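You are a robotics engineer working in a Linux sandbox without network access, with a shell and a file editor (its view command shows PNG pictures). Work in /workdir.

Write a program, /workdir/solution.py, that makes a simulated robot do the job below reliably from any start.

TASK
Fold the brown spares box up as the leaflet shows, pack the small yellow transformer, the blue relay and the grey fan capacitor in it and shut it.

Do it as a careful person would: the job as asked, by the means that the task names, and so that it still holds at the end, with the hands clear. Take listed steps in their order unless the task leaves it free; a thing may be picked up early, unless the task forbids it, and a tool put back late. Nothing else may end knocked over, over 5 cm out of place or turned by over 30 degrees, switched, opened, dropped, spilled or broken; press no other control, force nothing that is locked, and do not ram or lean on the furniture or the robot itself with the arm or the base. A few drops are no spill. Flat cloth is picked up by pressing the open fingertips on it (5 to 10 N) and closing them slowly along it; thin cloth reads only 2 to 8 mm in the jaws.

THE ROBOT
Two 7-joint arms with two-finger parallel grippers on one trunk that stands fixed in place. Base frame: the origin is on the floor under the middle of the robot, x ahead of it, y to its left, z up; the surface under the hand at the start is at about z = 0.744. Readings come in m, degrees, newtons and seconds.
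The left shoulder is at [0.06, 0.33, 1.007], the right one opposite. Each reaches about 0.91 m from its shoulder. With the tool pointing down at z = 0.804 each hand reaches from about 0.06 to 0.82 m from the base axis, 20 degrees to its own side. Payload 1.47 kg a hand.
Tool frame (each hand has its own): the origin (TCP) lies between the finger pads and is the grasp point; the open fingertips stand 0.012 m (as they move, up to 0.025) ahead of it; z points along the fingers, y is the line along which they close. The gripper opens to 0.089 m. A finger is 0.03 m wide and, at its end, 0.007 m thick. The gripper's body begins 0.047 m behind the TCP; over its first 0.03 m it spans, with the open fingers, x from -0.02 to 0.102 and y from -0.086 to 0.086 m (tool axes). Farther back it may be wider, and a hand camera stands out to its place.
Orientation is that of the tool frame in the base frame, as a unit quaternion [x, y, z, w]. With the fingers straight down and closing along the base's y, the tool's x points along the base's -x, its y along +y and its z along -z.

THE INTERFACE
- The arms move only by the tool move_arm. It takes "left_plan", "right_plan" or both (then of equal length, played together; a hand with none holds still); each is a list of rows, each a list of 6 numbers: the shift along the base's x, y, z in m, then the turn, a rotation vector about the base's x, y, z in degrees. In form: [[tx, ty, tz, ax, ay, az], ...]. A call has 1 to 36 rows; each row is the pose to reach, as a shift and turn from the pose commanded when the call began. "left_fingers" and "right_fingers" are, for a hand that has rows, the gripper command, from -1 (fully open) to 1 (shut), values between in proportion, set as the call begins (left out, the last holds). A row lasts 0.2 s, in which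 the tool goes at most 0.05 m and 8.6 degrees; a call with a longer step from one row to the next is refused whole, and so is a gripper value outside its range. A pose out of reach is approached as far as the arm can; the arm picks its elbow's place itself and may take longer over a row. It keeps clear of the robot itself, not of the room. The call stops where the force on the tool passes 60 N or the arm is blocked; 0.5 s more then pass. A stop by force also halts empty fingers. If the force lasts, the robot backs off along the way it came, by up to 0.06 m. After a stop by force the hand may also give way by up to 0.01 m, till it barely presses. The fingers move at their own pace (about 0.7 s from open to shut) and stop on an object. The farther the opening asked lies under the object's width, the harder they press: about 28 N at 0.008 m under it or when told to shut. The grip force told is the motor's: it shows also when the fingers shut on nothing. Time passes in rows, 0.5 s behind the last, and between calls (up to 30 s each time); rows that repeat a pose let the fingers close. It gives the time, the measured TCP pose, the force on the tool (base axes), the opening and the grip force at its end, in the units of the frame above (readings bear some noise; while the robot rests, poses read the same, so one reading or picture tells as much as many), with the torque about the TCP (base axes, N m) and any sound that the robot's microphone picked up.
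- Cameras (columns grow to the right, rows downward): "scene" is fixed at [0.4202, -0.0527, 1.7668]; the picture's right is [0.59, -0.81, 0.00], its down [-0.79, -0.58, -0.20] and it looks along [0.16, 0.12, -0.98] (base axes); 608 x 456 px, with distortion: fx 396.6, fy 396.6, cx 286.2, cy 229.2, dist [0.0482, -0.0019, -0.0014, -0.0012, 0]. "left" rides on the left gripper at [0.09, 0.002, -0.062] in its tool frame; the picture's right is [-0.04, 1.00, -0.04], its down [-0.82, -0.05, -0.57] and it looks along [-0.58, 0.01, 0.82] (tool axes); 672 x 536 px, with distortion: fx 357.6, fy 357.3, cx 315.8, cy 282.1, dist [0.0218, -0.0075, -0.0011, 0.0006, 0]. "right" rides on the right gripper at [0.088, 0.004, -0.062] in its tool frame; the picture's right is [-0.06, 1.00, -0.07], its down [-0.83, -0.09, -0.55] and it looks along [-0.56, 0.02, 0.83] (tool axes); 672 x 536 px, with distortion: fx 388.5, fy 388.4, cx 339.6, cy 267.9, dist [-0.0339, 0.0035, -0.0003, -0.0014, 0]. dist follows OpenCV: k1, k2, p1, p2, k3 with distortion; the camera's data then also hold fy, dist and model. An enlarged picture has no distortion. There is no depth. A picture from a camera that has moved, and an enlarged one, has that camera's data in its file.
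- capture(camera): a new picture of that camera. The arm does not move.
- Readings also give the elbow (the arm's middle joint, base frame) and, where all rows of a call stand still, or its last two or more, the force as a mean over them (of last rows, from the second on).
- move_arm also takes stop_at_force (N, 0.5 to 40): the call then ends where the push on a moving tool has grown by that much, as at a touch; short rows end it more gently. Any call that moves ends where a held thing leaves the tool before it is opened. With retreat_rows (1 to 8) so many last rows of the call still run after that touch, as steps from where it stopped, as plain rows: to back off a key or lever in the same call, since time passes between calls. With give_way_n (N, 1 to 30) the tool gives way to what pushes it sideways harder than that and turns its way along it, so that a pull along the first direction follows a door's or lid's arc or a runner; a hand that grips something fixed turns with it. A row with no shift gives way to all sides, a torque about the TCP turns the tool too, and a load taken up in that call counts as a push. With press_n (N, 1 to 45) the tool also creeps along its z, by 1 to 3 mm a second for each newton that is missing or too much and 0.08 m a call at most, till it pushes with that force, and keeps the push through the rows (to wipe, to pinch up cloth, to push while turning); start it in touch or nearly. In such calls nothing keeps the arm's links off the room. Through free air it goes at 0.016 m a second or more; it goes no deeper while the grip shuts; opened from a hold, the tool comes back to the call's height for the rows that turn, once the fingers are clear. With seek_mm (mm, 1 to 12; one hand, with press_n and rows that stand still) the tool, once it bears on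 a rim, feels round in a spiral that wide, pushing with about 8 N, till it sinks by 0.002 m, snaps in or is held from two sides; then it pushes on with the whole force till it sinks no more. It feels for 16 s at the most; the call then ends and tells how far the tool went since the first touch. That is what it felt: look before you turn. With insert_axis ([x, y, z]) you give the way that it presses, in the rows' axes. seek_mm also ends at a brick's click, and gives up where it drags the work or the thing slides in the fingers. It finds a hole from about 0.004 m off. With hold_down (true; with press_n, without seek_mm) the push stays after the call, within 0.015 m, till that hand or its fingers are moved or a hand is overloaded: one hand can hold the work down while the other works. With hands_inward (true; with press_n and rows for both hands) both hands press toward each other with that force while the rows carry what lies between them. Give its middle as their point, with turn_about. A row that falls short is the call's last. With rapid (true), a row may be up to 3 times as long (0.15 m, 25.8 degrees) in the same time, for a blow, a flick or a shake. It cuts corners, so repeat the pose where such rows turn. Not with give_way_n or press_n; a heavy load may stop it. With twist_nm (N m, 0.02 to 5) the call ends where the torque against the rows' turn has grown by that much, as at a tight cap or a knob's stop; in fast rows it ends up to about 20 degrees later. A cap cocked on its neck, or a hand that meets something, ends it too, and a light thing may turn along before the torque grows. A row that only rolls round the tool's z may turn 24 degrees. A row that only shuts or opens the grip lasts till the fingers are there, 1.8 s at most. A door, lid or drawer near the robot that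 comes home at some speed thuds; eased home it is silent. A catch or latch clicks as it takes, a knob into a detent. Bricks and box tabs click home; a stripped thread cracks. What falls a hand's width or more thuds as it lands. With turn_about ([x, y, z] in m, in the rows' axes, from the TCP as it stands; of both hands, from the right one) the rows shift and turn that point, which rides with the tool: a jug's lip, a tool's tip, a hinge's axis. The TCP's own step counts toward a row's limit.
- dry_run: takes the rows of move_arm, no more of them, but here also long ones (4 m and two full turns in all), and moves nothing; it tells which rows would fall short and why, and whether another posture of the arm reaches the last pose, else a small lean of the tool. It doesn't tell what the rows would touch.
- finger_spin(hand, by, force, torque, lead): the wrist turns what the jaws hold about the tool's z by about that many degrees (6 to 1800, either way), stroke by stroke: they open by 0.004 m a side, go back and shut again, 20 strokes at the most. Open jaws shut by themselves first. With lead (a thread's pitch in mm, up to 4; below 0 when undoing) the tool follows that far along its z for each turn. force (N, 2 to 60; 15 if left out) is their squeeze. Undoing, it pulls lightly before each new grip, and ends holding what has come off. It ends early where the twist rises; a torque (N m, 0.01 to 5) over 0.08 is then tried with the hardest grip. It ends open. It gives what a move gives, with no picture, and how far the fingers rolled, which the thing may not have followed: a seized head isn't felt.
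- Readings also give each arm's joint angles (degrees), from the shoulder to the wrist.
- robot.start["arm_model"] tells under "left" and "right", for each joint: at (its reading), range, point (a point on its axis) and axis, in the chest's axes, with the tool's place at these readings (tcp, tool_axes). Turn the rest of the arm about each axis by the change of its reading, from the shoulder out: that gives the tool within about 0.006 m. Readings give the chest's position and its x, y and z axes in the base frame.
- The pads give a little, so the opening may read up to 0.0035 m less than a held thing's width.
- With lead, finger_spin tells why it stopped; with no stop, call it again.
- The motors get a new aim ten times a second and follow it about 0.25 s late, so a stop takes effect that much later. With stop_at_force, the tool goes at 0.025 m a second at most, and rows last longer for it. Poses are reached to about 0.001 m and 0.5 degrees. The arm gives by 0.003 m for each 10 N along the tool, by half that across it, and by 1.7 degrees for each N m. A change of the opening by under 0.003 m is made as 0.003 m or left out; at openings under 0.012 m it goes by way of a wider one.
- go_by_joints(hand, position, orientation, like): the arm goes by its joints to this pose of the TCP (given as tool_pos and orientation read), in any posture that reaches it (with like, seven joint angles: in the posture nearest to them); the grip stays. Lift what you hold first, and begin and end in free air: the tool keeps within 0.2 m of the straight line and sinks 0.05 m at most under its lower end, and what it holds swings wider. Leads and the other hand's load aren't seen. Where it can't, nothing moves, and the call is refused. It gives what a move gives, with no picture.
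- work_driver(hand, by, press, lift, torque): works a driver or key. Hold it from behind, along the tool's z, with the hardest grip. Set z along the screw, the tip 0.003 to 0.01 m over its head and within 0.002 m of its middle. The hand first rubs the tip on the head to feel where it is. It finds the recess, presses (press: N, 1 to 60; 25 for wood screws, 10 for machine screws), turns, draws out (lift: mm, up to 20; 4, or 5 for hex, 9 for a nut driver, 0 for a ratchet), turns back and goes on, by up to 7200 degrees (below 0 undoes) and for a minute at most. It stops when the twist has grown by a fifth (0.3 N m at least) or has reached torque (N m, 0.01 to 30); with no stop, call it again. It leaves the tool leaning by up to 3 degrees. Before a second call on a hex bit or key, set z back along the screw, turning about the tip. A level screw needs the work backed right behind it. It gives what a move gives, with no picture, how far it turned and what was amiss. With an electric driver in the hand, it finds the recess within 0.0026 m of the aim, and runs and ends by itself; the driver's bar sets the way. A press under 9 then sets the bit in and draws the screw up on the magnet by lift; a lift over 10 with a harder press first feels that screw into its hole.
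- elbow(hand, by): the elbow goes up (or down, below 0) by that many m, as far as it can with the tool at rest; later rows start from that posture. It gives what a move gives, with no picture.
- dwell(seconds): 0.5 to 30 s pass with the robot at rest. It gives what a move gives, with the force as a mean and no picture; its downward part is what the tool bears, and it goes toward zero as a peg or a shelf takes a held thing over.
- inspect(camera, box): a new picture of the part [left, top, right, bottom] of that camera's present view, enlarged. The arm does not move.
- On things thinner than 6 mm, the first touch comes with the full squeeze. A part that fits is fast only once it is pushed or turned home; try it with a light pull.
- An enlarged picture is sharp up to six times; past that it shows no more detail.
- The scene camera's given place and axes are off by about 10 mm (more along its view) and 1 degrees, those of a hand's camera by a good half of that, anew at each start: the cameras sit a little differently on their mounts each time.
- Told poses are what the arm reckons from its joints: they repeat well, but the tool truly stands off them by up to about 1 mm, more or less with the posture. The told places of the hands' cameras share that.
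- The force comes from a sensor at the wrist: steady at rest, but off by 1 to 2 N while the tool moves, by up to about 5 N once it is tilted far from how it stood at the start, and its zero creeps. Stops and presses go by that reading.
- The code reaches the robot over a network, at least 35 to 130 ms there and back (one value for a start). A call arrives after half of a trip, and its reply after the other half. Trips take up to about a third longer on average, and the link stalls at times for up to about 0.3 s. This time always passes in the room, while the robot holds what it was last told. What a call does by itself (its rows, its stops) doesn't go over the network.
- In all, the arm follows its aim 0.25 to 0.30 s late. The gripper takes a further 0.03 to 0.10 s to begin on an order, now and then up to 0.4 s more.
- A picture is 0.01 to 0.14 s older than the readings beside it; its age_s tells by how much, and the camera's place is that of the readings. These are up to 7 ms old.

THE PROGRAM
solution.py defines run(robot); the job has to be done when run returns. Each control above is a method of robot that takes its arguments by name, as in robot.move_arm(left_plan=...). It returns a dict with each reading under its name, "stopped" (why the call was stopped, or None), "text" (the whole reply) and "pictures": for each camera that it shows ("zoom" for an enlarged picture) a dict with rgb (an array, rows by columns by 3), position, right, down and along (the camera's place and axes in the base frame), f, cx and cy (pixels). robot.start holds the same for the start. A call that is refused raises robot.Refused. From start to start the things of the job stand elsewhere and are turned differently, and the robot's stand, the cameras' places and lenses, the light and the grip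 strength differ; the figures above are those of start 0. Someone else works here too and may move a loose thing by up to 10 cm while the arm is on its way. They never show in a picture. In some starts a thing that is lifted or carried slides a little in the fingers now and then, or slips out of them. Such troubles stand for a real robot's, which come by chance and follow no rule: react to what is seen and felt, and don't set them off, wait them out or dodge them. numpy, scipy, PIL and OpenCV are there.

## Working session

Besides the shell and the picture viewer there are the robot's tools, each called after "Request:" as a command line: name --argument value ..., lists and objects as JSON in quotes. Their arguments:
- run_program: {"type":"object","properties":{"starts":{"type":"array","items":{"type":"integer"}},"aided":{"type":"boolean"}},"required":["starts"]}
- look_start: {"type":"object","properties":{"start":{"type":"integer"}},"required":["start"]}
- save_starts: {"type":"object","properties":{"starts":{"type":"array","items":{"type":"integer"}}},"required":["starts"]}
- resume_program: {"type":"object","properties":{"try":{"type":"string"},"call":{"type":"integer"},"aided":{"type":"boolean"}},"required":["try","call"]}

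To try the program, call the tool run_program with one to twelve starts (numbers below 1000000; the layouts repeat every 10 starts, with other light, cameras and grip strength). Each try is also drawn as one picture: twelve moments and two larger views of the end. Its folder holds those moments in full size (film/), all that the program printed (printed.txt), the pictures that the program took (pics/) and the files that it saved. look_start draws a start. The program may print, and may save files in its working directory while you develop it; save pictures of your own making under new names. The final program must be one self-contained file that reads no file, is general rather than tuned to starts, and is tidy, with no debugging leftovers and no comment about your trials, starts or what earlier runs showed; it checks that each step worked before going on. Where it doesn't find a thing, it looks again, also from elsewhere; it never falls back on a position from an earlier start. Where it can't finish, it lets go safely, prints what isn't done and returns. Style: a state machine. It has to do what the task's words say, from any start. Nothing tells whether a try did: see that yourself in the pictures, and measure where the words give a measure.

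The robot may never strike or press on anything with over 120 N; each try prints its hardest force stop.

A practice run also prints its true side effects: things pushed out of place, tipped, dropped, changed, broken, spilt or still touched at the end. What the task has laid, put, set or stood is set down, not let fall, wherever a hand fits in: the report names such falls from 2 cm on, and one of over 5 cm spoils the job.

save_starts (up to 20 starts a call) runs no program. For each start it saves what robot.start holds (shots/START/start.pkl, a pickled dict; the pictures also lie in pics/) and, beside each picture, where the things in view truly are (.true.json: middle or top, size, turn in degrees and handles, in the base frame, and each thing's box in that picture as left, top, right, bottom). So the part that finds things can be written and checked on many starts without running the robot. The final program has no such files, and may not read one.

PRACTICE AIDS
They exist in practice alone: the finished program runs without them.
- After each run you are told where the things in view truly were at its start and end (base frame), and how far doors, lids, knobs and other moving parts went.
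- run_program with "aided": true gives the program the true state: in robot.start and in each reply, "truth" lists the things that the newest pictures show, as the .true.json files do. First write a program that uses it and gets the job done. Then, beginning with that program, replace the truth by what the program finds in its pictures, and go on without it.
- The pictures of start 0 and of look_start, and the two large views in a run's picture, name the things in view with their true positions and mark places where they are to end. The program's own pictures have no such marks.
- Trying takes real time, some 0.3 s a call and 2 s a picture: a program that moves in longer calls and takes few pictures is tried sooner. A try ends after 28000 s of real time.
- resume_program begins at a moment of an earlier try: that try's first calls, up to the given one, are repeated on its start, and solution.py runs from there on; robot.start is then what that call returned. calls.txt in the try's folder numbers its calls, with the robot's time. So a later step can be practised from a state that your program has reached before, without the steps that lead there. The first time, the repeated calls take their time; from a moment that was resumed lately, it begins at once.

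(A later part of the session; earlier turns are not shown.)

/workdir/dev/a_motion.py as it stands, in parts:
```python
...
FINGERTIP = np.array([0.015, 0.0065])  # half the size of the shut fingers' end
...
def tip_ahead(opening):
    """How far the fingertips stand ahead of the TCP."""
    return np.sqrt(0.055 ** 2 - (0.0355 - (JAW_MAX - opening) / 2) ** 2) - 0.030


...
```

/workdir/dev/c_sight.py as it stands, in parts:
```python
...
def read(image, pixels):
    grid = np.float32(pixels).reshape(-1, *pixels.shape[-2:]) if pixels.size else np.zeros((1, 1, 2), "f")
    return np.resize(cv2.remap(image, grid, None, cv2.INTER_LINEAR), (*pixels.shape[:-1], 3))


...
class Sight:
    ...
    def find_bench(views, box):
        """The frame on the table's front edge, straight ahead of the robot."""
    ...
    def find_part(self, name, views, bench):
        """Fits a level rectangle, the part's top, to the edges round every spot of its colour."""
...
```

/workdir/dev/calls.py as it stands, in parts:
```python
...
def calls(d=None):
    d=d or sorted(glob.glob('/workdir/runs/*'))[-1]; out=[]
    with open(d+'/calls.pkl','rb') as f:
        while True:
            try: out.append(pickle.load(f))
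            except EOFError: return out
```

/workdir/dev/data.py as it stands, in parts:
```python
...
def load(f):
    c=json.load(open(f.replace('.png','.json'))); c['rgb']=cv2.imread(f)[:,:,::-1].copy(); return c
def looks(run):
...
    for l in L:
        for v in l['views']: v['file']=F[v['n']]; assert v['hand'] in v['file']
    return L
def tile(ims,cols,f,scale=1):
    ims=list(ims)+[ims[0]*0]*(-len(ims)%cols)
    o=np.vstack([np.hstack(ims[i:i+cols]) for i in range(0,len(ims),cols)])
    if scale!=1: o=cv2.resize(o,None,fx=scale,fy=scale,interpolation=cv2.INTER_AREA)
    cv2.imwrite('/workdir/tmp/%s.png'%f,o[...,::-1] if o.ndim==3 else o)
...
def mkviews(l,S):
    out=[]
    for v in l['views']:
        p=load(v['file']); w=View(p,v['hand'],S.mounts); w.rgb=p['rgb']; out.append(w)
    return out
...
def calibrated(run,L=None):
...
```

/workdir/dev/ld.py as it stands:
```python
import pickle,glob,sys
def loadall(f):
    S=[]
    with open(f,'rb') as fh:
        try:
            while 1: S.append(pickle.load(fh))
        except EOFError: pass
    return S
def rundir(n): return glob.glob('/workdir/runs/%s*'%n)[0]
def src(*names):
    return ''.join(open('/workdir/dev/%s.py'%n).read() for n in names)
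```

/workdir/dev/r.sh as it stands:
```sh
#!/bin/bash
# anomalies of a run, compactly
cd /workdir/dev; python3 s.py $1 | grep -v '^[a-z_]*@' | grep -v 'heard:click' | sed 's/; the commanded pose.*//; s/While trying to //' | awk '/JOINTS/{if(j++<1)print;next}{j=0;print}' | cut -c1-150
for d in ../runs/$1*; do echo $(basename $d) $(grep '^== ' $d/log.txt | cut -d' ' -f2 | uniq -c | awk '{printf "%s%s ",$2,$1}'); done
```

Request:
run_program --starts '[3,5,6,7,9]' --aided true

```text
start 3: the program ran to its end; ended at 957 s after 465 calls; force stops 0; side effects: none; picture: runs/059_start3/film.png
truly, at the start (base frame, m): brown spares box middle [0.619, 0.263, 0.736], turned -31.0 degrees; small yellow transformer middle [0.651, -0.126, 0.746], turned 137.0 degrees; brown spares box inside top [0.619, 0.264, 0.738], turned -31.0 degrees; blue relay middle [0.805, -0.038, 0.746], turned 37.0 degrees; grey fan capacitor middle [0.724, -0.069, 0.745], turned -47.0 degrees; brown spares box left front ear middle [0.471, 0.233, 0.736], turned to -0.0 degrees (shut 90.0, open 0.0); brown spares box inner wall middle [0.538, 0.13, 0.736], turned to 0.0 degrees (shut 90.0, open 0.0); brown spares box wall top middle [0.552, 0.153, 0.736], turned to -0.0 degrees (shut 90.0, open 0.0); brown spares box front wall middle [0.566, 0.177, 0.736], turned to -0.0 degrees (shut 90.0, open 0.0); brown spares box left side middle [0.524, 0.32, 0.736], turned to -0.0 degrees (shut 90.0, open 0.0); brown spares box right front ear middle [0.66, 0.118, 0.736], turned to -0.0 degrees (shut 90.0, open 0.0); brown spares box left back ear middle [0.576, 0.406, 0.736], turned to 0.0 degrees (shut 90.0, open 0.0); brown spares box right side middle [0.713, 0.206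, 0.736], turned to 0.0 degrees (shut 90.0, open 0.0); brown spares box back wall middle [0.671, 0.349, 0.736], turned to -0.0 degrees (shut 90.0, open 0.0); brown spares box right back ear middle [0.765, 0.291, 0.736], turned to 0.0 degrees (shut 90.0, open 0.0)
truly, at the end (base frame, m): brown spares box middle [0.601, 0.012, 0.736], turned 0.0 degrees; brown spares box inside top [0.601, 0.014, 0.738], turned 0.0 degrees; brown spares box wall top middle [0.601, -0.061, 0.785], turned to 82.1 degrees (shut 90.0, open 0.0); brown spares box lid flap middle [0.601, -0.053, 0.763], turned to 86.6 degrees (shut 90.0, open 0.0); brown spares box front wall middle [0.601, -0.064, 0.761], turned to 89.5 degrees (shut 90.0, open 0.0); brown spares box inner wall middle [0.601, -0.057, 0.762], turned to 97.0 degrees (shut 90.0, open 0.0); brown spares box lid middle [0.601, 0.019, 0.784], turned to 93.1 degrees (shut 90.0, open 0.0); brown spares box left lid wing middle [0.522, 0.016, 0.766], turned to 98.0 degrees (shut 90.0, open 0.0); brown spares box left side middle [0.515, 0.012, 0.761], turned to 90.1 degrees (shut 90.0, open 0.0); brown spares box back wall middle [0.601, 0.09, 0.761], turned to 87.5 degrees (shut 90.0, open 0.0); brown spares box right lid wing middle [0.682, 0.017, 0.765], turned to 94.6 degrees (shut 90.0, open 0.0); brown spares box right side middle [0.687, 0.013, 0.761], turned to 91.4 degrees (shut 90.0, open 0.0)
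truly, parts that move: brown spares box left front ear turns from 90 (shut) to 0 (open) degrees: -0 at the start, -71.4 to 153.4 on the way, 89.6 at the end; brown spares box inner wall turns from 90 (shut) to 0 (open) degrees: 0 at the start, 0 to 108.9 on the way, 97 at the end; brown spares box wall top turns from 90 (shut) to 0 (open) degrees: -0 at the start, -0 to 98.7 on the way, 82.1 at the end; brown spares box front wall turns from 90 (shut) to 0 (open) degrees: -0 at the start, -1.8 to 90.6 on the way, 89.5 at the end; brown spares box left side turns from 90 (shut) to 0 (open) degrees: -0 at the start, -0 to 159.6 on the way, 90.1 at the end; brown spares box right front ear turns from 90 (shut) to 0 (open) degrees: -0 at the start, -70.4 to 156.1 on the way, 89.6 at the end; brown spares box left back ear turns from 90 (shut) to 0 (open) degrees: 0 at the start, -74.5 to 158.2 on the way, 89.8 at the end; brown spares box right side turns from 90 (shut) to 0 (open) degrees: 0 at the start, 0 to 159.3 on the way, 91.4 at the end

start 5: the program ran to its end; ended at 954 s after 482 calls; force stops 0; side effects: none; picture: runs/059_start5/film.png
truly, at the start (base frame, m): brown spares box middle [0.636, 0.211, 0.751], turned 0.0 degrees; small yellow transformer middle [0.638, -0.077, 0.761], turned 160.0 degrees; brown spares box inside top [0.636, 0.213, 0.752], turned 0.0 degrees; blue relay middle [0.732, -0.167, 0.76], turned -8.0 degrees; grey fan capacitor middle [0.728, -0.025, 0.76], turned 74.0 degrees; brown spares box left side middle [0.525, 0.212, 0.751], turned to 0.0 degrees (shut 90.0, open 0.0); brown spares box left back ear middle [0.526, 0.312, 0.751], turned to 0.0 degrees (shut 90.0, open 0.0); brown spares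 box left front ear middle [0.525, 0.109, 0.751], turned to -0.0 degrees (shut 90.0, open 0.0); brown spares box inner wall middle [0.635, 0.056, 0.751], turned to 0.0 degrees (shut 90.0, open 0.0); brown spares box left lid wing middle [0.537, 0.411, 0.751], turned to 0.0 degrees (shut 90.0, open 0.0); brown spares box front wall middle [0.636, 0.11, 0.751], turned to -0.0 degrees (shut 90.0, open 0.0); brown spares box back wall middle [0.637, 0.312, 0.751], turned to -0.0 degrees (shut 90.0, open 0.0); brown spares box wall top middle [0.636, 0.083, 0.751], turned to -0.0 degrees (shut 90.0, open 0.0); brown spares box lid middle [0.637, 0.407, 0.751], turned to 0.0 degrees (shut 90.0, open 0.0)
truly, at the end (base frame, m): brown spares box middle [0.57, -0.008, 0.751], turned -1.0 degrees; brown spares box inside top [0.57, -0.006, 0.752], turned -1.0 degrees; brown spares box wall top middle [0.568, -0.081, 0.799], turned to 85.0 degrees (shut 90.0, open 0.0); brown spares box lid flap middle [0.568, -0.073, 0.778], turned to 86.4 degrees (shut 90.0, open 0.0); brown spares box front wall middle [0.568, -0.085, 0.775], turned to 89.4 degrees (shut 90.0, open 0.0); brown spares box inner wall middle [0.568, -0.078, 0.776], turned to 94.2 degrees (shut 90.0, open 0.0); brown spares box lid middle [0.57, -0.001, 0.798], turned to 93.2 degrees (shut 90.0, open 0.0); brown spares box left lid wing middle [0.489, -0.002, 0.78], turned to 95.3 degrees (shut 90.0, open 0.0); brown spares box left side middle [0.483, -0.006, 0.775], turned to 90.3 degrees (shut 90.0, open 0.0); brown spares box back wall middle [0.572, 0.07, 0.775], turned to 87.4 degrees (shut 90.0, open 0.0); brown spares box right lid wing middle [0.65, -0.005, 0.78], turned to 94.9 degrees (shut 90.0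, open 0.0); brown spares box right side middle [0.656, -0.01, 0.775], turned to 91.5 degrees (shut 90.0, open 0.0)
truly, parts that move: brown spares box left side turns from 90 (shut) to 0 (open) degrees: 0 at the start, 0 to 159.2 on the way, 90.3 at the end; brown spares box left back ear turns from 90 (shut) to 0 (open) degrees: 0 at the start, -73.4 to 158 on the way, 89.4 at the end; brown spares box left front ear turns from 90 (shut) to 0 (open) degrees: -0 at the start, -70.3 to 154.6 on the way, 89.6 at the end; brown spares box inner wall turns from 90 (shut) to 0 (open) degrees: 0 at the start, 0 to 109 on the way, 94.2 at the end; brown spares box left lid wing turns from 90 (shut) to 0 (open) degrees: 0 at the start, -0.8 to 163.8 on the way, 95.3 at the end; brown spares box front wall turns from 90 (shut) to 0 (open) degrees: -0 at the start, -1.4 to 90.6 on the way, 89.4 at the end; brown spares box back wall turns from 90 (shut) to 0 (open) degrees: -0 at the start, -1 to 90.6 on the way, 87.4 at the end; brown spares box wall top turns from 90 (shut) to 0 (open) degrees: -0 at the start, -0 to 98 on the way, 85 at the end

start 6: the program ran to its end; ended at 342 s after 177 calls; force stops 0; side effects: none; picture: runs/059_start6/film.png
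truly, at the start (base frame, m): brown spares box middle [0.575, 0.323, 0.733], turned 13.0 degrees; small yellow transformer middle [0.492, 0.037, 0.743], turned 130.0 degrees; brown spares box inside top [0.574, 0.324, 0.735], turned 13.0 degrees; blue relay middle [0.709, -0.012, 0.742], turned -70.0 degrees; grey fan capacitor middle [0.503, 0.106, 0.741], turned -33.0 degrees; brown spares box left back ear middle [0.445, 0.396, 0.733], turned to 0.0 degrees (shut 90.0, open 0.0); brown spares box left side middle [0.467, 0.298, 0.733], turned to 0.0 degrees (shut 90.0, open 0.0); brown spares box left front ear middle [0.489, 0.198, 0.733], turned to -0.0 degrees (shut 90.0, open 0.0); brown spares box left lid wing middle [0.433, 0.495, 0.733], turned to 0.0 degrees (shut 90.0, open 0.0); brown spares box inner wall middle [0.609, 0.171, 0.733], turned to 0.0 degrees (shut 90.0, open 0.0); brown spares box back wall middle [0.553, 0.421, 0.733], turned to -0.0 degrees (shut 90.0, open 0.0); brown spares box wall top middle [0.603, 0.198, 0.733], turned to -0.0 degrees (shut 90.0, open 0.0); brown spares box lid middle [0.532, 0.514, 0.733], turned to 0.0 degrees (shut 90.0, open 0.0); brown spares box front wall middle [0.597, 0.224, 0.733], turned to -0.0 degrees (shut 90.0, open 0.0); brown spares box lid flap middle [0.512, 0.603, 0.733], turned to 0.0 degrees (shut 90.0, open 0.0); brown spares box right back ear middle [0.66, 0.445, 0.733], turned to 0.0 degrees (shut 90.0, open 0.0)
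truly, at the end (base frame, m): brown spares box middle [0.588, -0.017, 0.733], turned 10.0 degrees; small yellow transformer middle [0.553, -0.353, 0.743], turned -173.0 degrees; brown spares box inside top [0.588, -0.015, 0.735], turned 10.0 degrees; blue relay middle [0.562, -0.424, 0.742], turned -173.0 degrees; grey fan capacitor middle [0.549, -0.276, 0.741], turned -83.0 degrees; brown spares box left side middle [0.479, -0.036, 0.733], turned to -0.0 degrees (shut 90.0, open 0.0); brown spares box left lid wing middle [0.455, 0.162, 0.733], turned to 0.0 degrees (shut 90.0, open 0.0); brown spares box lid flap middle [0.539, 0.266, 0.733], turned to 0.0 degrees (shut 90.0, open 0.0); brown spares box left back ear middle [0.462, 0.062, 0.733], turned to 0.0 degrees (shut 90.0, open 0.0); brown spares box lid middle [0.554, 0.176, 0.733], turned to 0.0 degrees (shut 90.0, open 0.0); brown spares box left front ear middle [0.497, -0.137, 0.733], turned to 0.0 degrees (shut 90.0, open 0.0); brown spares box back wall middle [0.571, 0.082, 0.733], turned to -0.0 degrees (shut 90.0, open 0.0); brown spares box front wall middle [0.606, -0.116, 0.733], turned to 0.0 degrees (shut 90.0, open 0.0); brown spares box wall top middle [0.61, -0.143, 0.733], turned to 0.0 degrees (shut 90.0, open 0.0); brown spares box right lid wing middle [0.653, 0.197, 0.733], turned to 0.0 degrees (shut 90.0, open 0.0); brown spares box inner wall middle [0.615, -0.17, 0.733], turned to 0.0 degrees (shut 90.0, open 0.0)
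truly, parts that move: brown spares box left back ear turns from 90 (shut) to 0 (open) degrees: 0 at the start, 0 to 0 on the way, 0 at the end; brown spares box left side turns from 90 (shut) to 0 (open) degrees: 0 at the start, 0 to 0 on the way, -0 at the end; brown spares box left front ear turns from 90 (shut) to 0 (open) degrees: -0 at the start, -0 to -0 on the way, 0 at the end; brown spares box left lid wing turns from 90 (shut) to 0 (open) degrees: 0 at the start, 0 to 0 on the way, 0 at the end; brown spares box inner wall turns from 90 (shut) to 0 (open) degrees: 0 at the start, 0 to 0 on the way, 0 at the end; brown spares box back wall turns from 90 (shut) to 0 (open) degrees: -0 at the start, -0 to -0 on the way, -0 at the end; brown spares box wall top turns from 90 (shut) to 0 (open) degrees: -0 at the start, -0 to -0 on the way, 0 at the end; brown spares box lid turns from 90 (shut) to 0 (open) degrees: 0 at the start, 0 to 0 on the way, 0 at the end

start 7: the program ran to its end; ended at 970 s after 495 calls; force stops 0; side effects: none; picture: runs/059_start7/film.png
truly, at the start (base frame, m): brown spares box middle [0.643, 0.256, 0.75], turned -4.0 degrees; small yellow transformer middle [0.53, 0.068, 0.761], turned 124.0 degrees; brown spares box inside top [0.643, 0.258, 0.752], turned -4.0 degrees; blue relay middle [0.659, 0.057, 0.759], turned -10.0 degrees; grey fan capacitor middle [0.687, -0.109, 0.758], turned 80.0 degrees; brown spares box left back ear middle [0.54, 0.364, 0.75], turned to 0.0 degrees (shut 90.0, open 0.0); brown spares box left side middle [0.532, 0.264, 0.75], turned to 0.0 degrees (shut 90.0, open 0.0); brown spares box left lid wing middle [0.557, 0.462, 0.75], turned to 0.0 degrees (shut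 90.0, open 0.0); brown spares box back wall middle [0.65, 0.357, 0.75], turned to -0.0 degrees (shut 90.0, open 0.0); brown spares box lid middle [0.657, 0.452, 0.75], turned to 0.0 degrees (shut 90.0, open 0.0); brown spares box left front ear middle [0.525, 0.162, 0.75], turned to -0.0 degrees (shut 90.0, open 0.0); brown spares box lid flap middle [0.664, 0.543, 0.75], turned to 0.0 degrees (shut 90.0, open 0.0); brown spares box front wall middle [0.635, 0.156, 0.75], turned to -0.0 degrees (shut 90.0, open 0.0); brown spares box right back ear middle [0.76, 0.348, 0.75], turned to 0.0 degrees (shut 90.0, open 0.0); brown spares box right lid wing middle [0.757, 0.448, 0.75], turned to 0.0 degrees (shut 90.0, open 0.0); brown spares box wall top middle [0.633, 0.128, 0.75], turned to -0.0 degrees (shut 90.0, open 0.0)
truly, at the end (base frame, m): brown spares box inside top [0.539, 0.014, 0.752], turned 0.0 degrees; brown spares box wall top middle [0.539, -0.062, 0.799], turned to 82.8 degrees (shut 90.0, open 0.0); brown spares box lid flap middle [0.539, -0.053, 0.778], turned to 86.8 degrees (shut 90.0, open 0.0); brown spares box front wall middle [0.539, -0.065, 0.774], turned to 89.4 degrees (shut 90.0, open 0.0); brown spares box inner wall middle [0.539, -0.058, 0.776], turned to 96.2 degrees (shut 90.0, open 0.0); brown spares box lid middle [0.539, 0.019, 0.798], turned to 92.8 degrees (shut 90.0, open 0.0); brown spares box left lid wing middle [0.459, 0.016, 0.78], turned to 95.2 degrees (shut 90.0, open 0.0); brown spares box left side middle [0.453, 0.012, 0.774], turned to 90.2 degrees (shut 90.0, open 0.0); brown spares box back wall middle [0.54, 0.09, 0.774], turned to 87.4 degrees (shut 90.0, open 0.0); brown spares box right lid wing middle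 [0.619, 0.016, 0.78], turned to 96.3 degrees (shut 90.0, open 0.0); brown spares box right side middle [0.625, 0.011, 0.774], turned to 91.5 degrees (shut 90.0, open 0.0)
truly, parts that move: brown spares box left back ear turns from 90 (shut) to 0 (open) degrees: 0 at the start, -73.9 to 157.1 on the way, 89.4 at the end; brown spares box left side turns from 90 (shut) to 0 (open) degrees: 0 at the start, 0 to 159.4 on the way, 90.2 at the end; brown spares box left lid wing turns from 90 (shut) to 0 (open) degrees: 0 at the start, 0 to 164.6 on the way, 95.2 at the end; brown spares box back wall turns from 90 (shut) to 0 (open) degrees: -0 at the start, -1.2 to 90.6 on the way, 87.4 at the end; brown spares box lid turns from 90 (shut) to 0 (open) degrees: 0 at the start, -0.6 to 92.8 on the way, 92.8 at the end; brown spares box left front ear turns from 90 (shut) to 0 (open) degrees: -0 at the start, -71.3 to 152.3 on the way, 89.6 at the end; brown spares box lid flap turns from 90 (shut) to 0 (open) degrees: 0 at the start, -1.8 to 98.6 on the way, 86.8 at the end; brown spares box front wall turns from 90 (shut) to 0 (open) degrees: -0 at the start, -1.9 to 90.6 on the way, 89.4 at the end

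start 9: the program ran to its end; ended at 949 s after 460 calls; force stops 0; side effects: none; picture: runs/059_start9/film.png
truly, at the start (base frame, m): brown spares box middle [0.629, 0.14, 0.744], turned -2.0 degrees; small yellow transformer middle [0.785, 0.085, 0.753], turned 30.0 degrees; brown spares box inside top [0.629, 0.142, 0.745], turned -2.0 degrees; blue relay middle [0.76, -0.1, 0.753], turned 154.0 degrees; grey fan capacitor middle [0.653, -0.186, 0.752], turned -82.0 degrees; brown spares box left back ear middle [0.522, 0.244, 0.744], turned to 0.0 degrees (shut 90.0, open 0.0); brown spares box left side middle [0.518, 0.144, 0.744], turned to -0.0 degrees (shut 90.0, open 0.0); brown spares box left lid wing middle [0.535, 0.343, 0.744], turned to 0.0 degrees (shut 90.0, open 0.0); brown spares box left front ear middle [0.514, 0.042, 0.744], turned to -0.0 degrees (shut 90.0, open 0.0); brown spares box back wall middle [0.632, 0.241, 0.744], turned to -0.0 degrees (shut 90.0, open 0.0); brown spares box lid middle [0.636, 0.336, 0.744], turned to 0.0 degrees (shut 90.0, open 0.0); brown spares box front wall middle [0.625, 0.039, 0.744], turned to -0.0 degrees (shut 90.0, open 0.0)
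truly, at the end (base frame, m): brown spares box inside top [0.602, -0.005, 0.745], turned 0.0 degrees; brown spares box wall top middle [0.602, -0.08, 0.792], turned to 85.7 degrees (shut 90.0, open 0.0); brown spares box lid flap middle [0.602, -0.072, 0.771], turned to 86.6 degrees (shut 90.0, open 0.0); brown spares box front wall middle [0.602, -0.084, 0.768], turned to 89.4 degrees (shut 90.0, open 0.0); brown spares box inner wall middle [0.602, -0.077, 0.769], turned to 93.4 degrees (shut 90.0, open 0.0); brown spares box lid middle [0.602, 0.0, 0.791], turned to 93.1 degrees (shut 90.0, open 0.0); brown spares box left lid wing middle [0.521, -0.002, 0.773], turned to 94.2 degrees (shut 90.0, open 0.0); brown spares box left side middle [0.516, -0.007, 0.768], turned to 90.1 degrees (shut 90.0, open 0.0); brown spares box back wall middle [0.602, 0.071, 0.768], turned to 87.4 degrees (shut 90.0, open 0.0); brown spares box right lid wing middle [0.681, -0.003, 0.773], turned to 98.3 degrees (shut 90.0, open 0.0); brown spares box right side middle [0.688, -0.007, 0.768], turned to 91.4 degrees (shut 90.0, open 0.0)
truly, parts that move: brown spares box left back ear turns from 90 (shut) to 0 (open) degrees: 0 at the start, -73 to 158.2 on the way, 89.4 at the end; brown spares box left side turns from 90 (shut) to 0 (open) degrees: -0 at the start, -0 to 159.2 on the way, 90.1 at the end; brown spares box left lid wing turns from 90 (shut) to 0 (open) degrees: 0 at the start, -0.2 to 162.3 on the way, 94.2 at the end; brown spares box left front ear turns from 90 (shut) to 0 (open) degrees: -0 at the start, -71.5 to 153.2 on the way, 89.6 at the end; brown spares box back wall turns from 90 (shut) to 0 (open) degrees: -0 at the start, -1.1 to 90.5 on the way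, 87.4 at the end; brown spares box lid turns from 90 (shut) to 0 (open) degrees: 0 at the start, -0.2 to 93.1 on the way, 93.1 at the end; brown spares box front wall turns from 90 (shut) to 0 (open) degrees: -0 at the start, -1.9 to 90.6 on the way, 89.4 at the end; brown spares box lid flap turns from 90 (shut) to 0 (open) degrees: 0 at the start, -1.5 to 102.1 on the way, 86.6 at the end
```

```bash
cd /workdir; dev/r.sh 059 | grep -v "NONE !!"; grep -n "" runs/059_start6/log.txt | sed -n '/== sides/,$p' | cut -c1-190 | head -120
```

```text
##### 059_start3 465 957.1 s capture
    SEE transformer (656 -128 47) size 38 36 17 err -4.6 -1.8 -90 !!
END  
##### 059_start5 482 953.6 s capture
    PRINT set the parts aside: the fingers did not close on the part
    SEE track v2 (568 -3 -0.3) err 1.0 -0.3 -0.3 agr 0.81 BW=40/40 RW=95/95 LW=101/96 !!
END  
##### 059_start6 177 342.2 s capture
    PRINT fold the sides up: the box is not to be seen
    PRINT fold the sides up: the box is not to be seen
    PRINT fold the sides up: the box is not to be seen
    PRINT fold the sides up: the box is not to be seen
    PRINT fold the sides up: the box is not to be seen
    PRINT fold the sides up: the box is not to be seen
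    PRINT fold the sides up: the box is not to be seen
    PRINT fold the sides up: the box is not to be seen
GAVE UP  
##### 059_start7 495 970.4 s capture
    PRINT set the parts aside: the fingers did not close on the part
    292 JOINTSl[ 68 -50 -56 171  47   2 -18]
    PRINT pack the parts: stopped in row 23 (right hand): the held thing left the tool
    SEE transformer (545 -264 92) size 38 23 42 err -6.2 -19.9 88 !!
    SEE transformer (545 -265 92) size 37 22 40 err -6.0 -18.1 88 !!
END  
##### 059_start9 460 949.0 s capture
    SEE track v2 (598 -4 -0.1) err -0.6 0.2 -0.1 agr 0.77 BW=41/41 RW=100/99 LW=102/95 !!
END  
059_start3 survey1 clear4 sides5 ears3 front_wall2 roll5 back_wall2 wings2 flap2 pack4 shut2 END1
059_start5 survey1 clear5 sides5 ears3 front_wall2 roll5 back_wall2 wings2 flap2 pack4 shut2 END1
059_start6 survey1 clear4 sides10 GAVE1
059_start7 survey1 clear5 sides5 ears3 front_wall2 roll5 back_wall2 wings2 flap2 pack5 shut2 END1
059_start9 survey1 clear4 sides5 ears3 front_wall2 roll5 back_wall2 wings2 flap2 pack4 shut2 END1
107:== sides at call 75
108:76 moveLR t136 Fr(-0.7,1.5,-0.5)
109:77 go_b t138
110:78 capt t-1
111:79 capt t-1
112:SEE track v2 (575 323 12.8) err 0.1 0.3 -0.2 agr 0.95 
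113:80 moveR t142
114:81 go_b t143
115:82 moveL t146
116:83 moveL t148
117:84 moveL t151 STOP row 8 (left hand): the force on the tool changed by as much as was as
118:85 moveL t152
119:86 moveL t159 box(588,-17,733)y10t0 Fr(-0.6,1.3,-0.7)
120:87 moveL t160
121:88 moveL t162
122:== sides at call 88
123:89 moveLR t165
124:90 go_b t166
125:91 capt t-1
126:92 capt t-1
127:SEE track v2 (589 -16 10.1) err 0.7 0.7 0.1 agr 0.94 
128:93 moveR t169
129:94 moveR t171
130:95 moveR t173 STOP row 7 (right hand): the force on the tool changed by as much as was a
131:96 moveR t174
132:97 moveL t177
133:98 moveL t179
134:99 moveL t182 STOP row 8 (left hand): the force on the tool changed by as much as was as
135:100 moveLR t190 Fl(-0.4,0.0,4.5)
136:101 moveLR t191 Fl(0.3,-0.9,4.3)
137:102 moveR t192 Fl(0.5,-0.5,4.2)
138:103 moveL t194
139:104 moveL t195
140:== sides at call 104
141:105 moveLR t198
142:106 go_b t199
143:107 capt t-1
144:108 capt t-1
145:SEE track NONE !!
146:109 moveLR t201
147:110 capt t-1
148:111 capt t-1
149:SEE track NONE !!
150:112 moveLR t210
151:113 capt t-1
152:114 capt t-1
153:SEE track NONE !!
154:PRINT While trying to fold the sides up: the box is not to be seen
155:== sides at call 114
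156:115 moveLR t218
157:116 capt t-1
158:117 capt t-1
159:SEE track NONE !!
160:118 moveLR t220
161:119 capt t-1
162:120 capt t-1
163:SEE track NONE !!
164:121 moveLR t228
165:122 capt t-1
166:123 capt t-1
167:SEE track NONE !!
168:PRINT While trying to fold the sides up: the box is not to be seen
169:== sides at call 123
170:124 moveLR t237
171:125 capt t-1
172:126 capt t-1
173:SEE track NONE !!
174:127 moveLR t239
175:128 capt t-1
176:129 capt t-1
177:SEE track NONE !!
178:130 moveLR t246
179:131 capt t-1
180:132 capt t-1
181:SEE track NONE !!
182:PRINT While trying to fold the sides up: the box is not to be seen
183:== sides at call 132
184:133 moveLR t255
185:134 capt t-1
186:135 capt t-1
187:SEE track NONE !!
188:136 moveLR t257
189:137 capt t-1
190:138 capt t-1
191:SEE track NONE !!
192:139 moveLR t266
193:140 capt t-1
194:141 capt t-1
195:SEE track NONE !!
196:PRINT While trying to fold the sides up: the box is not to be seen
197:== sides at call 141
198:142 moveLR t274
199:143 capt t-1
200:144 capt t-1
201:SEE track NONE !!
202:145 moveLR t276
203:146 capt t-1
204:147 capt t-1
205:SEE track NONE !!
206:148 moveLR t284
207:149 capt t-1
208:150 capt t-1
209:SEE track NONE !!
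210:PRINT While trying to fold the sides up: the box is not to be seen
211:== sides at call 150
212:151 moveLR t292
213:152 capt t-1
214:153 capt t-1
215:SEE track NONE !!
216:154 moveLR t295
217:155 capt t-1
218:156 capt t-1
219:SEE track NONE !!
220:157 moveLR t304
221:158 capt t-1
222:159 capt t-1
223:SEE track NONE !!
224:PRINT While trying to fold the sides up: the box is not to be seen
225:== sides at call 159
226:160 moveLR t312
```

```bash
cd /workdir; cat dev/tips.py; python3 dev/tips.py 059_start6 92 104; python3 - <<'E'
import pickle
C=[]
with open('/workdir/runs/059_start6/calls.pkl','rb') as f:
    try:
        while 1: C.append(pickle.load(f))
    except EOFError: pass
for i in (94,95,96,99,100):
    n,kw,r=C[i-1]; print(i,n,{k:(v if not k.endswith('plan') else (len(v),[round(x,4) for x in v[-1]])) for k,v in kw.items()}, r['right_tool_pos'], r['right_wrist_force'], r.get('stopped'))
print(C[90][2].keys())
E
ls runs/059_start6/pics | sed -n '20,45p' | tr '\n' ' '
```

```text
"""tips.py run first last : lowest fingertip corner over the table, forces"""
import sys; sys.path.insert(0,'/workdir/dev')
from ld import *
exec(src('a_motion'))
np.set_printoptions(precision=1,suppress=True)
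d=rundir(sys.argv[1]); C=loadall(d+'/calls.pkl'); S=loadall(d+'/states.pkl'); n0=S[0][1]; table=S[-1][2]['box'][1]
for i,(name,kw,r) in enumerate(C,n0+1):
    if int(sys.argv[2])<=i<=int(sys.argv[3]) and 'left_tool_pos' in r:
        o='%d %s'%(i,name[:4])
        for h in HANDS:
            R=Rotation.from_quat(r[h+'_orientation']).as_matrix(); t=np.array(r[h+'_tool_pos'])+R[:,2]*tip_ahead(r[h+'_gripper_width'])
            low=t[2]-np.abs(R[2,:2])@FINGERTIP-table
            if low<0.06: o+=' | %s %s low%.1f F%s G%.1f'%(h[0],t[:2]*1000,low*1000,np.array(r[h+'_wrist_force']),r[h+'_gripper_width']*1000)
        print(o,(r['stopped'] or '')[:150])
93 move | r [746.4 -82.6] low38.2 F[0.  1.3 0. ] G0.0 
94 move | r [758.6 -79.9] low6.1 F[-0.2  1.2 -0.1] G0.0 
95 move | r [758.5 -80.1] low1.6 F[ 0.   1.2 -0.2] G0.0 stopped in row 7 (right hand): the force on the tool changed by as much as was asked; the commanded pose now lies on the row's line, as far along as t
96 move | r [758.8 -80.8] low2.8 F[-0.1  0.8 -0.3] G0.0 
97 move | l [548.  131.6] low44.0 F[0.5 0.3 0. ] G0.0 | r [758.6 -80.6] low2.5 F[-0.3  1.  -0.2] G0.0 
98 move | l [547.3 131.3] low9.6 F[ 0.6  0.  -0.4] G0.0 | r [758.6 -80.6] low2.5 F[-0.2  1.1 -0.6] G0.0 
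99 move | l [547.6 131.5] low2.8 F[0.5 0.3 0.5] G0.0 | r [758.6 -80.6] low2.5 F[-0.2  1.2 -0.2] G0.0 stopped in row 8 (left hand): the force on the tool changed by as much as was asked; the commanded pose now lies on the row's line, as far along as th
100 move | l [549.4 130.8] low2.6 F[-0.4  0.   4.5] G0.0 | r [359.1 -93.9] low-2.7 F[-0.1  0.6 -0.2] G0.0 
101 move | l [549.5 130.2] low2.9 F[ 0.3 -0.9  4.3] G0.0 | r [323.6 -58.6] low-2.7 F[-0.2  0.5  0.2] G0.0 
102 move | l [549.5 130.1] low2.9 F[ 0.5 -0.5  4.2] G0.0 
103 move | l [548.8 131. ] low21.0 F[0.2 0.  0.2] G0.0 
104 move 
94 move_arm {'right_plan': (1, [0.0121, 0.0022, -0.0321, 0.0, 0.0, 0.0]), 'stop_at_force': 6} [0.7512, -0.0814, 0.7658] [-0.2, 1.2, -0.1] None
95 move_arm {'right_plan': (9, [0.0, 0.0, -0.009, 0.0, 0.0, 0.0]), 'stop_at_force': 2.5} [0.7512, -0.0816, 0.7613] [0.0, 1.2, -0.2] stopped in row 7 (right hand): the force on the tool changed by as much as was asked; the commanded pose now lies on the row's line, as far along as the tool got
96 move_arm {'right_plan': (1, [-0.0002, -0.0003, 0.0004, -0.3585, -0.0053, -0.1836])} [0.7514, -0.082, 0.7625] [-0.1, 0.8, -0.3] None
99 move_arm {'left_plan': (8, [0.0, 0.0, -0.008, 0.0, 0.0, 0.0]), 'stop_at_force': 2.5} [0.7512, -0.0818, 0.7622] [-0.2, 1.2, -0.2] stopped in row 8 (left hand): the force on the tool changed by as much as was asked; the commanded pose now lies on the row's line, as far along as the tool got
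100 move_arm {'left_plan': (36, [0.0012, -0.0004, -0.002, 0.0, -0.0, -83.4427]), 'right_plan': (36, [-0.3916, -0.012, -0.0084, 10.2512, 16.6446, -82.7132])} [0.3591, -0.0938, 0.7536] [-0.1, 0.6, -0.2] None
dict_keys(['stopped', 'text', 'taken', 'truth'])
021_right.png 023_right.json 023_right.png 025_right.json 025_right.png 028_right.json 028_right.png 030_right.json 030_right.png 032_right.json 032_right.png 046_right.json 046_right.png 049_right.json 049_right.png 052_right.json 052_right.png 055_right.json 055_right.png 069_right.json 069_right.png 071_right.json 071_right.png 075_right.json 075_right.png 077_right.json 
```

View /workdir/runs/059_start6/film.png

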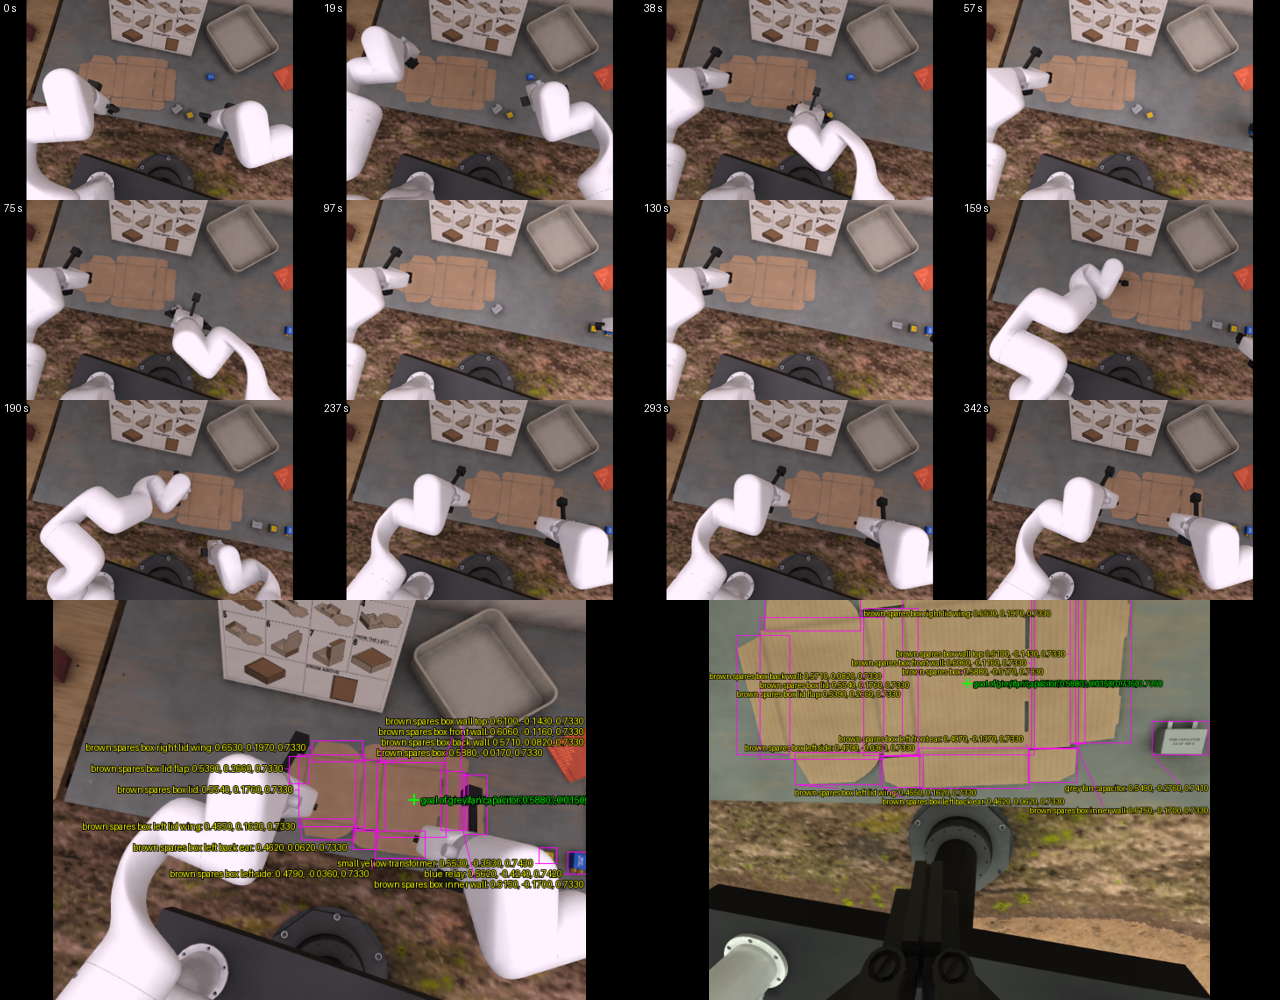

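```bash
cd /workdir; cat dev/ld.py; cat > dev/touches.py <<'E'
"""all light touch-downs: height of lowest tip corner at the stop, and force at rest against before"""
import sys,glob; sys.path.insert(0,'/workdir/dev')
from ld import *
exec(src('a_motion'))
for d in sorted(glob.glob('/workdir/runs/0*')):
    if d.split('/')[-1]<sys.argv[1]: continue
    try: C=loadall(d+'/calls.pkl'); S=loadall(d+'/states.pkl')
    except Exception: continue
    table=S[-1][2]['box'][1]; o=''
    def low(r,h):
        R=Rotation.from_quat(r[h+'_orientation']).as_matrix(); t=np.array(r[h+'_tool_pos'])+R[:,2]*tip_ahead(r[h+'_gripper_width'])
        return (t[2]-np.abs(R[2,:2])@FINGERTIP-table)*1000
    for i,(name,kw,r) in enumerate(C):
        if kw.get('stop_at_force')==float(sys.argv[2]):
            h='left' if 'left_plan' in kw else 'right'
            o+=' | %s%s %.1f dF%.1f nx%.1f'%(h[0],'*' if r['stopped'] else '-',low(r,h),r[h+'_wrist_force'][2]-C[i-1][2][h+'_wrist_force'][2],low(C[i+1][2],h))
    print(d.split('/')[-1],o)
E
python3 dev/touches.py 053 2.5
```

```text
import pickle,glob,sys
def loadall(f):
    S=[]
    with open(f,'rb') as fh:
        try:
            while 1: S.append(pickle.load(fh))
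        except EOFError: pass
    return S
def rundir(n): return glob.glob('/workdir/runs/%s*'%n)[0]
def src(*names):
    return ''.join(open('/workdir/dev/%s.py'%n).read() for n in names)
053_start1  | l* 0.1 dF0.1 nx0.1 | r* 0.2 dF0.4 nx0.2 | l* 3.4 dF0.5 nx3.0
053_start4  | l* 0.3 dF0.0 nx0.3 | r* -0.9 dF0.2 nx-0.9 | l* 3.0 dF0.3 nx3.0
053_start6  | l* -0.1 dF0.1 nx-0.1 | r* -0.4 dF0.2 nx-0.4 | l* 2.9 dF0.3 nx2.9
053_start9  | l* -0.1 dF0.2 nx-0.1 | r* -0.1 dF0.2 nx-0.0 | l* 2.7 dF0.5 nx2.8
054_start1 
055_start2 
055_start5  | l* -0.1 dF0.4 nx-0.1 | r* -0.2 dF0.5 nx-0.4 | l* 2.6 dF0.6 nx2.6
055_start7  | l* -0.0 dF0.5 nx0.2 | r* 0.1 dF0.4 nx0.1 | l* 3.1 dF0.2 nx2.8
055_start8  | l* -0.0 dF0.3 nx-0.0 | r* -1.0 dF0.2 nx-1.2 | l* 2.9 dF0.3 nx2.5
056_start10  | l* -0.1 dF0.4 nx0.0 | r* -0.1 dF0.4 nx0.2 | l* 2.9 dF0.4 nx2.9
056_start11  | l* 0.2 dF0.3 nx0.2 | r* 0.2 dF0.1 nx0.3 | l* 3.0 dF1.7 nx3.2 | l- -8.0 dF-0.3 nx-4.5 | r* 3.0 dF0.0 nx2.8 | r* -0.0 dF0.5 nx-0.1 | l* 3.2 dF0.7 nx3.2
056_start13  | l* -0.1 dF0.2 nx-0.0 | r* 0.6 dF0.3 nx0.6 | l* 3.0 dF0.7 nx2.6
056_start14  | l* 0.0 dF0.7 nx0.1 | r* 0.5 dF0.4 nx0.8 | l* 3.2 dF0.6 nx3.1
056_start16  | l* 0.2 dF0.5 nx0.2 | r* -1.2 dF0.4 nx-0.9 | l* 3.1 dF0.4 nx2.9 | l- -7.1 dF-0.1 nx-3.5 | r* 1.7 dF0.3 nx1.7 | r* -1.0 dF0.6 nx-1.1 | l* 3.0 dF0.5 nx2.9
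056_start19  | l* 0.1 dF0.3 nx0.4 | r* 0.2 dF-0.1 nx0.2 | l* 3.2 dF0.2 nx3.0
056_start2  | l* -0.0 dF0.5 nx0.3
057_start2  | l* 0.1 dF0.1 nx0.1
058_start13  | l* 0.0 dF0.1 nx-0.0 | r* 0.6 dF0.3 nx0.9 | l* 2.8 dF0.2 nx2.8
058_start2  | l* -0.1 dF0.2 nx0.0 | r* 0.3 dF0.2 nx0.3 | l* 2.9 dF0.7 nx2.9
058_start22  | l* -0.2 dF0.2 nx-0.4 | r* -0.5 dF0.1 nx-0.4 | l* 2.7 dF0.3 nx2.6
058_start4  | l* 0.0 dF0.7 nx0.2 | r* -1.3 dF0.3 nx-1.1 | l* 3.0 dF0.4 nx2.9
059_start3  | l* -0.0 dF0.5 nx0.1 | r* 0.3 dF0.0 nx0.3 | l* 2.8 dF0.2 nx2.9
059_start5  | l* 0.1 dF0.2 nx0.2 | r* -0.0 dF0.8 nx-0.0 | l* 3.4 dF0.4 nx3.2
059_start6  | l* 0.3 dF0.6 nx0.1 | r* 1.6 dF-0.1 nx2.8 | l* 2.8 dF0.9 nx2.6
059_start7  | l* -0.1 dF-0.1 nx-0.3 | r* 0.1 dF0.1 nx0.1 | l* 2.8 dF0.1 nx2.7
059_start9  | l* 0.2 dF0.5 nx-0.0 | r* 0.1 dF0.7 nx0.1 | l* 2.9 dF0.2 nx3.0
```

```bash
cd /workdir; grep -n "" runs/059_start7/log.txt | sed -n '/left the tool/,$p' | grep -n "" | grep -A45 "PRINT While trying to pack" | cut -d: -f3- | cut -c1-150 | grep -v capt; cat dev/tp.py dev/tp.sh dev/data.py dev/mont.py
```

```text
PRINT While trying to pack the parts: stopped in row 23 (right hand): the held thing left the tool; the commanded pose is now the measured one
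389 moveR t793
390 moveR t795
391 moveR t796
== pack at call 391
392 moveLR t799
393 go_b t800
SEE track v2 (540 15 0.0) err 0.4 -0.1 0.0 agr 0.77 
396 moveL t803
397 moveR t806
399 moveR t808
SEE capacitor NONE !!
SEE relay (547 -359 2) size 34 27 20 err -3.4 -0.8 -1 
SEE transformer (541 -284 4) size 38 33 18 err -1.1 0.3 0 
401 moveR t811
403 moveR t813
SEE capacitor (582 -126 -4) size 29 45 18 err 4.5 -0.1 -1 
SEE relay (547 -359 3) size 34 27 21 err -2.8 -0.8 -0 
SEE transformer (541 -285 4) size 38 32 19 err -0.9 0.8 0 
405 moveR t815
406 moveR t818
407 moveR t819 Gr45.6/23N
408 moveR t821 Gr45.6/24N
409 moveR t824 Gr45.6/24N
410 moveR t827 Gr45.6/24N STOP row 12 (right hand): the force on the tool changed by as much as was 
411 moveR t828
412 moveR t830
== pack at call 412
413 moveLR t832
414 go_b t833
SEE track v2 (541 15 0.0) err 0.5 0.0 0.0 agr 0.77 
417 moveL t837
418 moveR t839
420 moveR t841
SEE capacitor (576 19 -0) size 29 46 21 err 4.1 -0.5 -0 
SEE relay NONE !!
exec(open('/workdir/dev/data.py').read())
cv2.setNumThreads(1)
_s=search; Q=[]
def search(*a):
    r=_s(*a); Q.append(r[1]); return r
for run in sys.argv[1:]:
    run,_,cal=run.partition(':'); L=looks(run); S,box,V=calibrated(cal or run); bench=S.find_bench(V[-4:],box); R={n:[] for n in PNAME}; N={n:[-1] for n in PNAME}; t0=time.time(); n=0
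    for i,l in enumerate(L):
        if l['kind']!='part': continue
        V=mkviews(l,S)
        for name in PNAME:
            T=true_part(l['T'],name,box.table); del Q[:]; p=S.find_part(name,V,bench); n+=1
            px=np.array([v.project(T.frame.point((0,0,0.02))) for v in V]); inview=px.min()>35 and (px<(637,500)).all() and all(read(v._fields[0],grid(q,(25,25),(25,25)))[:,2].min()>0.5 for v,q in zip(V,px))
            e=p and T.frame.local(p.frame.origin)*1000
            if p and np.hypot(*e[:2])<12:
                R[name].append((Q[-1],abs(e[0]),e[1],wrapped(p.frame.yaw-T.frame.yaw,180),*p.size*1000)) if inview else 0
                if len(Q)>1 or abs(wrapped(p.frame.yaw-T.frame.yaw,180))>6: print('  odd',i,name,inview,np.array(Q),e,p.size,wrapped(p.frame.yaw-T.frame.yaw,180))
            elif p: print('  FALSE',i,name,inview,np.array(Q),e,p.size)
            elif inview: print('  MISS',i,name,np.array(Q))
            elif px.min()<-30 or (px>(700,570)).any(): N[name]+=Q
    print(run,'t%.2f'%((time.time()-t0)/n))
    for name in PNAME: print(' ',name[:5],len(R[name]),np.min(R[name],0).round(2),np.max(R[name],0).round(1),'neg %d %.2f'%(len(N[name])-1,max(N[name])))
export OMP_NUM_THREADS=1 OPENBLAS_NUM_THREADS=1
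python3 tp.py 053_start4 053_start1 043_start3 > ../tmp/o4.txt 2>&1 &  python3 tp.py 053_start6 053_start9 > ../tmp/o6.txt 2>&1; wait; cat ../tmp/o4.txt ../tmp/o6.txt
import sys; sys.path.insert(0,'/workdir/dev')
from ld import *
import json,os,time
exec(src('a_motion','b_model','t_true'))
np.set_printoptions(precision=3,suppress=True,linewidth=200)
def load(f):
    c=json.load(open(f.replace('.png','.json'))); c['rgb']=cv2.imread(f)[:,:,::-1].copy(); return c
def looks(run):
    d=rundir(run); L=loadall(d+'/looks.pkl'); F=sorted(f for f in glob.glob(d+'/pics/*.png') if not os.path.basename(f).startswith('000') and 'scene' not in f and 'zoom' not in f)
    for l in L:
        for v in l['views']: v['file']=F[v['n']]; assert v['hand'] in v['file']
    return L
def tile(ims,cols,f,scale=1):
    ims=list(ims)+[ims[0]*0]*(-len(ims)%cols)
    o=np.vstack([np.hstack(ims[i:i+cols]) for i in range(0,len(ims),cols)])
    if scale!=1: o=cv2.resize(o,None,fx=scale,fy=scale,interpolation=cv2.INTER_AREA)
    cv2.imwrite('/workdir/tmp/%s.png'%f,o[...,::-1] if o.ndim==3 else o)
exec(src('c_sight'))
def mkviews(l,S):
    out=[]
    for v in l['views']:
        p=load(v['file']); w=View(p,v['hand'],S.mounts); w.rgb=p['rgb']; out.append(w)
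    return out
def draw(view,box=None,P=None,z=1,crop=None):
    im=cv2.resize(view.rgb,None,fx=z,fy=z,interpolation=cv2.INTER_CUBIC)
    p,t=P if box is None else Sight.outline(box,view); px,n,_=view.trace(p,t); m=view.match(px,n,1,0.25)
    for q,k in zip((px+0.5)*z-0.5,m): cv2.circle(im,tuple(np.int32(q*16)),12 if z<2 else 18,(0,255,0) if k>0 else (255,0,0) if k<0 else (0,128,255),-1,cv2.LINE_AA,4)
    if crop is not None:
        c=view.project(np.array(crop[0]))*z; im=cv2.getRectSubPix(im,crop[1],tuple(np.round(c)))
    return im
def calibrated(run,L=None):
    L=L or looks(run); S=Sight(None); l=[l for l in L if l['kind']=='calibrate'][-1]; V=mkviews(l,S)
    return S,S.calibrate(V,Box(*l['prior'])),V
import sys
from PIL import Image, ImageDraw
out=sys.argv[1]; cols=int(sys.argv[2]); scale=float(sys.argv[3]); fs=sys.argv[4:]
ims=[Image.open(f).convert('RGB') for f in fs]
ims=[i.resize((int(i.size[0]*scale),int(i.size[1]*scale)),Image.LANCZOS) for i in ims]
W=max(i.size[0] for i in ims);H=max(i.size[1] for i in ims)
o=Image.new('RGB',(cols*W,-(-len(ims)//cols)*H))
for k,i in enumerate(ims):
    ImageDraw.Draw(i).text((3,3),'/'.join(fs[k].split('/')[-3:]).replace('pics/',''),fill=(255,255,0))
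    o.paste(i,((k%cols)*W,(k//cols)*H))
o.save(out)
```

```bash
cd /workdir; grep -n "SEE [crt][aer][pla][ayn]" runs/059_start7/log.txt | tail -22 | cut -c1-110; cat > tmp/q.py <<'E'
exec(open('/workdir/dev/data.py').read())
_s=search; Q=[]
def search(*a):
    r=_s(*a); Q.append(round(r[1],2)); return r
run='059_start7'; L=looks(run); S,box,V=calibrated(run); bench=S.find_bench(V[-4:],box); ims=[]
for l in L:
    if l['kind']=='part' and l['name']=='transformer' and l['call']>400:
        V=mkviews(l,S); del Q[:]; p=S.find_part('transformer',V,bench); print(l['call'],Q,p and p.size)
        if p and p.size[2]>0.035 and len(ims)<2: ims+=[v.rgb for v in V]
tile(ims,2,'a')
E
python3 tmp/q.py
```

```text
529:SEE transformer (545 -264 92) size 38 23 42 err -6.2 -19.9 88 !!
534:SEE capacitor NONE !!
535:SEE relay (547 -359 4) size 34 27 21 err -3.5 -0.5 1 
536:SEE transformer (541 -284 4) size 38 32 18 err -0.8 -0.1 -0 
556:SEE capacitor (576 19 -0) size 29 45 20 err 4.2 -0.7 -0 
557:SEE relay (506 47 1) size 35 27 22 err -3.9 -0.6 0 
558:SEE transformer (545 -265 92) size 37 22 40 err -6.0 -18.1 88 !!
563:SEE capacitor (576 19 -1) size 28 46 21 err 4.3 -0.8 -1 
564:SEE relay (506 48 1) size 34 28 21 err -4.0 0.1 -0 
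565:SEE transformer NONE !!
570:SEE capacitor NONE !!
571:SEE relay NONE !!
572:SEE transformer (541 -284 4) size 38 33 19 err -1.2 0.3 0 
592:SEE capacitor (576 20 -1) size 29 46 20 err 3.7 -0.3 -1 
593:SEE relay (505 48 0) size 35 27 21 err -4.9 -0.1 -1 
594:SEE transformer (506 -6 0) size 39 33 21 err 0.0 0.6 0 
599:SEE capacitor (576 20 -0) size 29 46 21 err 4.3 -0.5 -0 
600:SEE relay (506 48 2) size 34 27 22 err -4.0 -0.3 1 
601:SEE transformer (507 -6 -1) size 39 33 22 err -1.2 0.9 -1 
606:SEE capacitor (576 19 -1) size 29 46 21 err 4.4 -0.7 -1 
607:SEE relay (506 47 1) size 34 27 23 err -3.8 -0.5 -0 
608:SEE transformer (507 -6 -0) size 39 33 22 err -0.7 0.8 -0 
404 [np.float64(0.83)] [0.038 0.032 0.019]
421 [np.float64(0.51), np.float64(0.48), np.float64(0.6)] [0.038 0.023 0.042]
425 [np.float64(0.87)] [0.038 0.032 0.018]
442 [np.float64(0.51), np.float64(0.48), np.float64(0.6)] [0.037 0.022 0.04 ]
446 [] None
450 [np.float64(1.19)] [0.038 0.033 0.019]
467 [np.float64(1.24)] [0.039 0.033 0.021]
471 [np.float64(1.31)] [0.039 0.033 0.022]
475 [np.float64(1.26)] [0.039 0.033 0.022]
```

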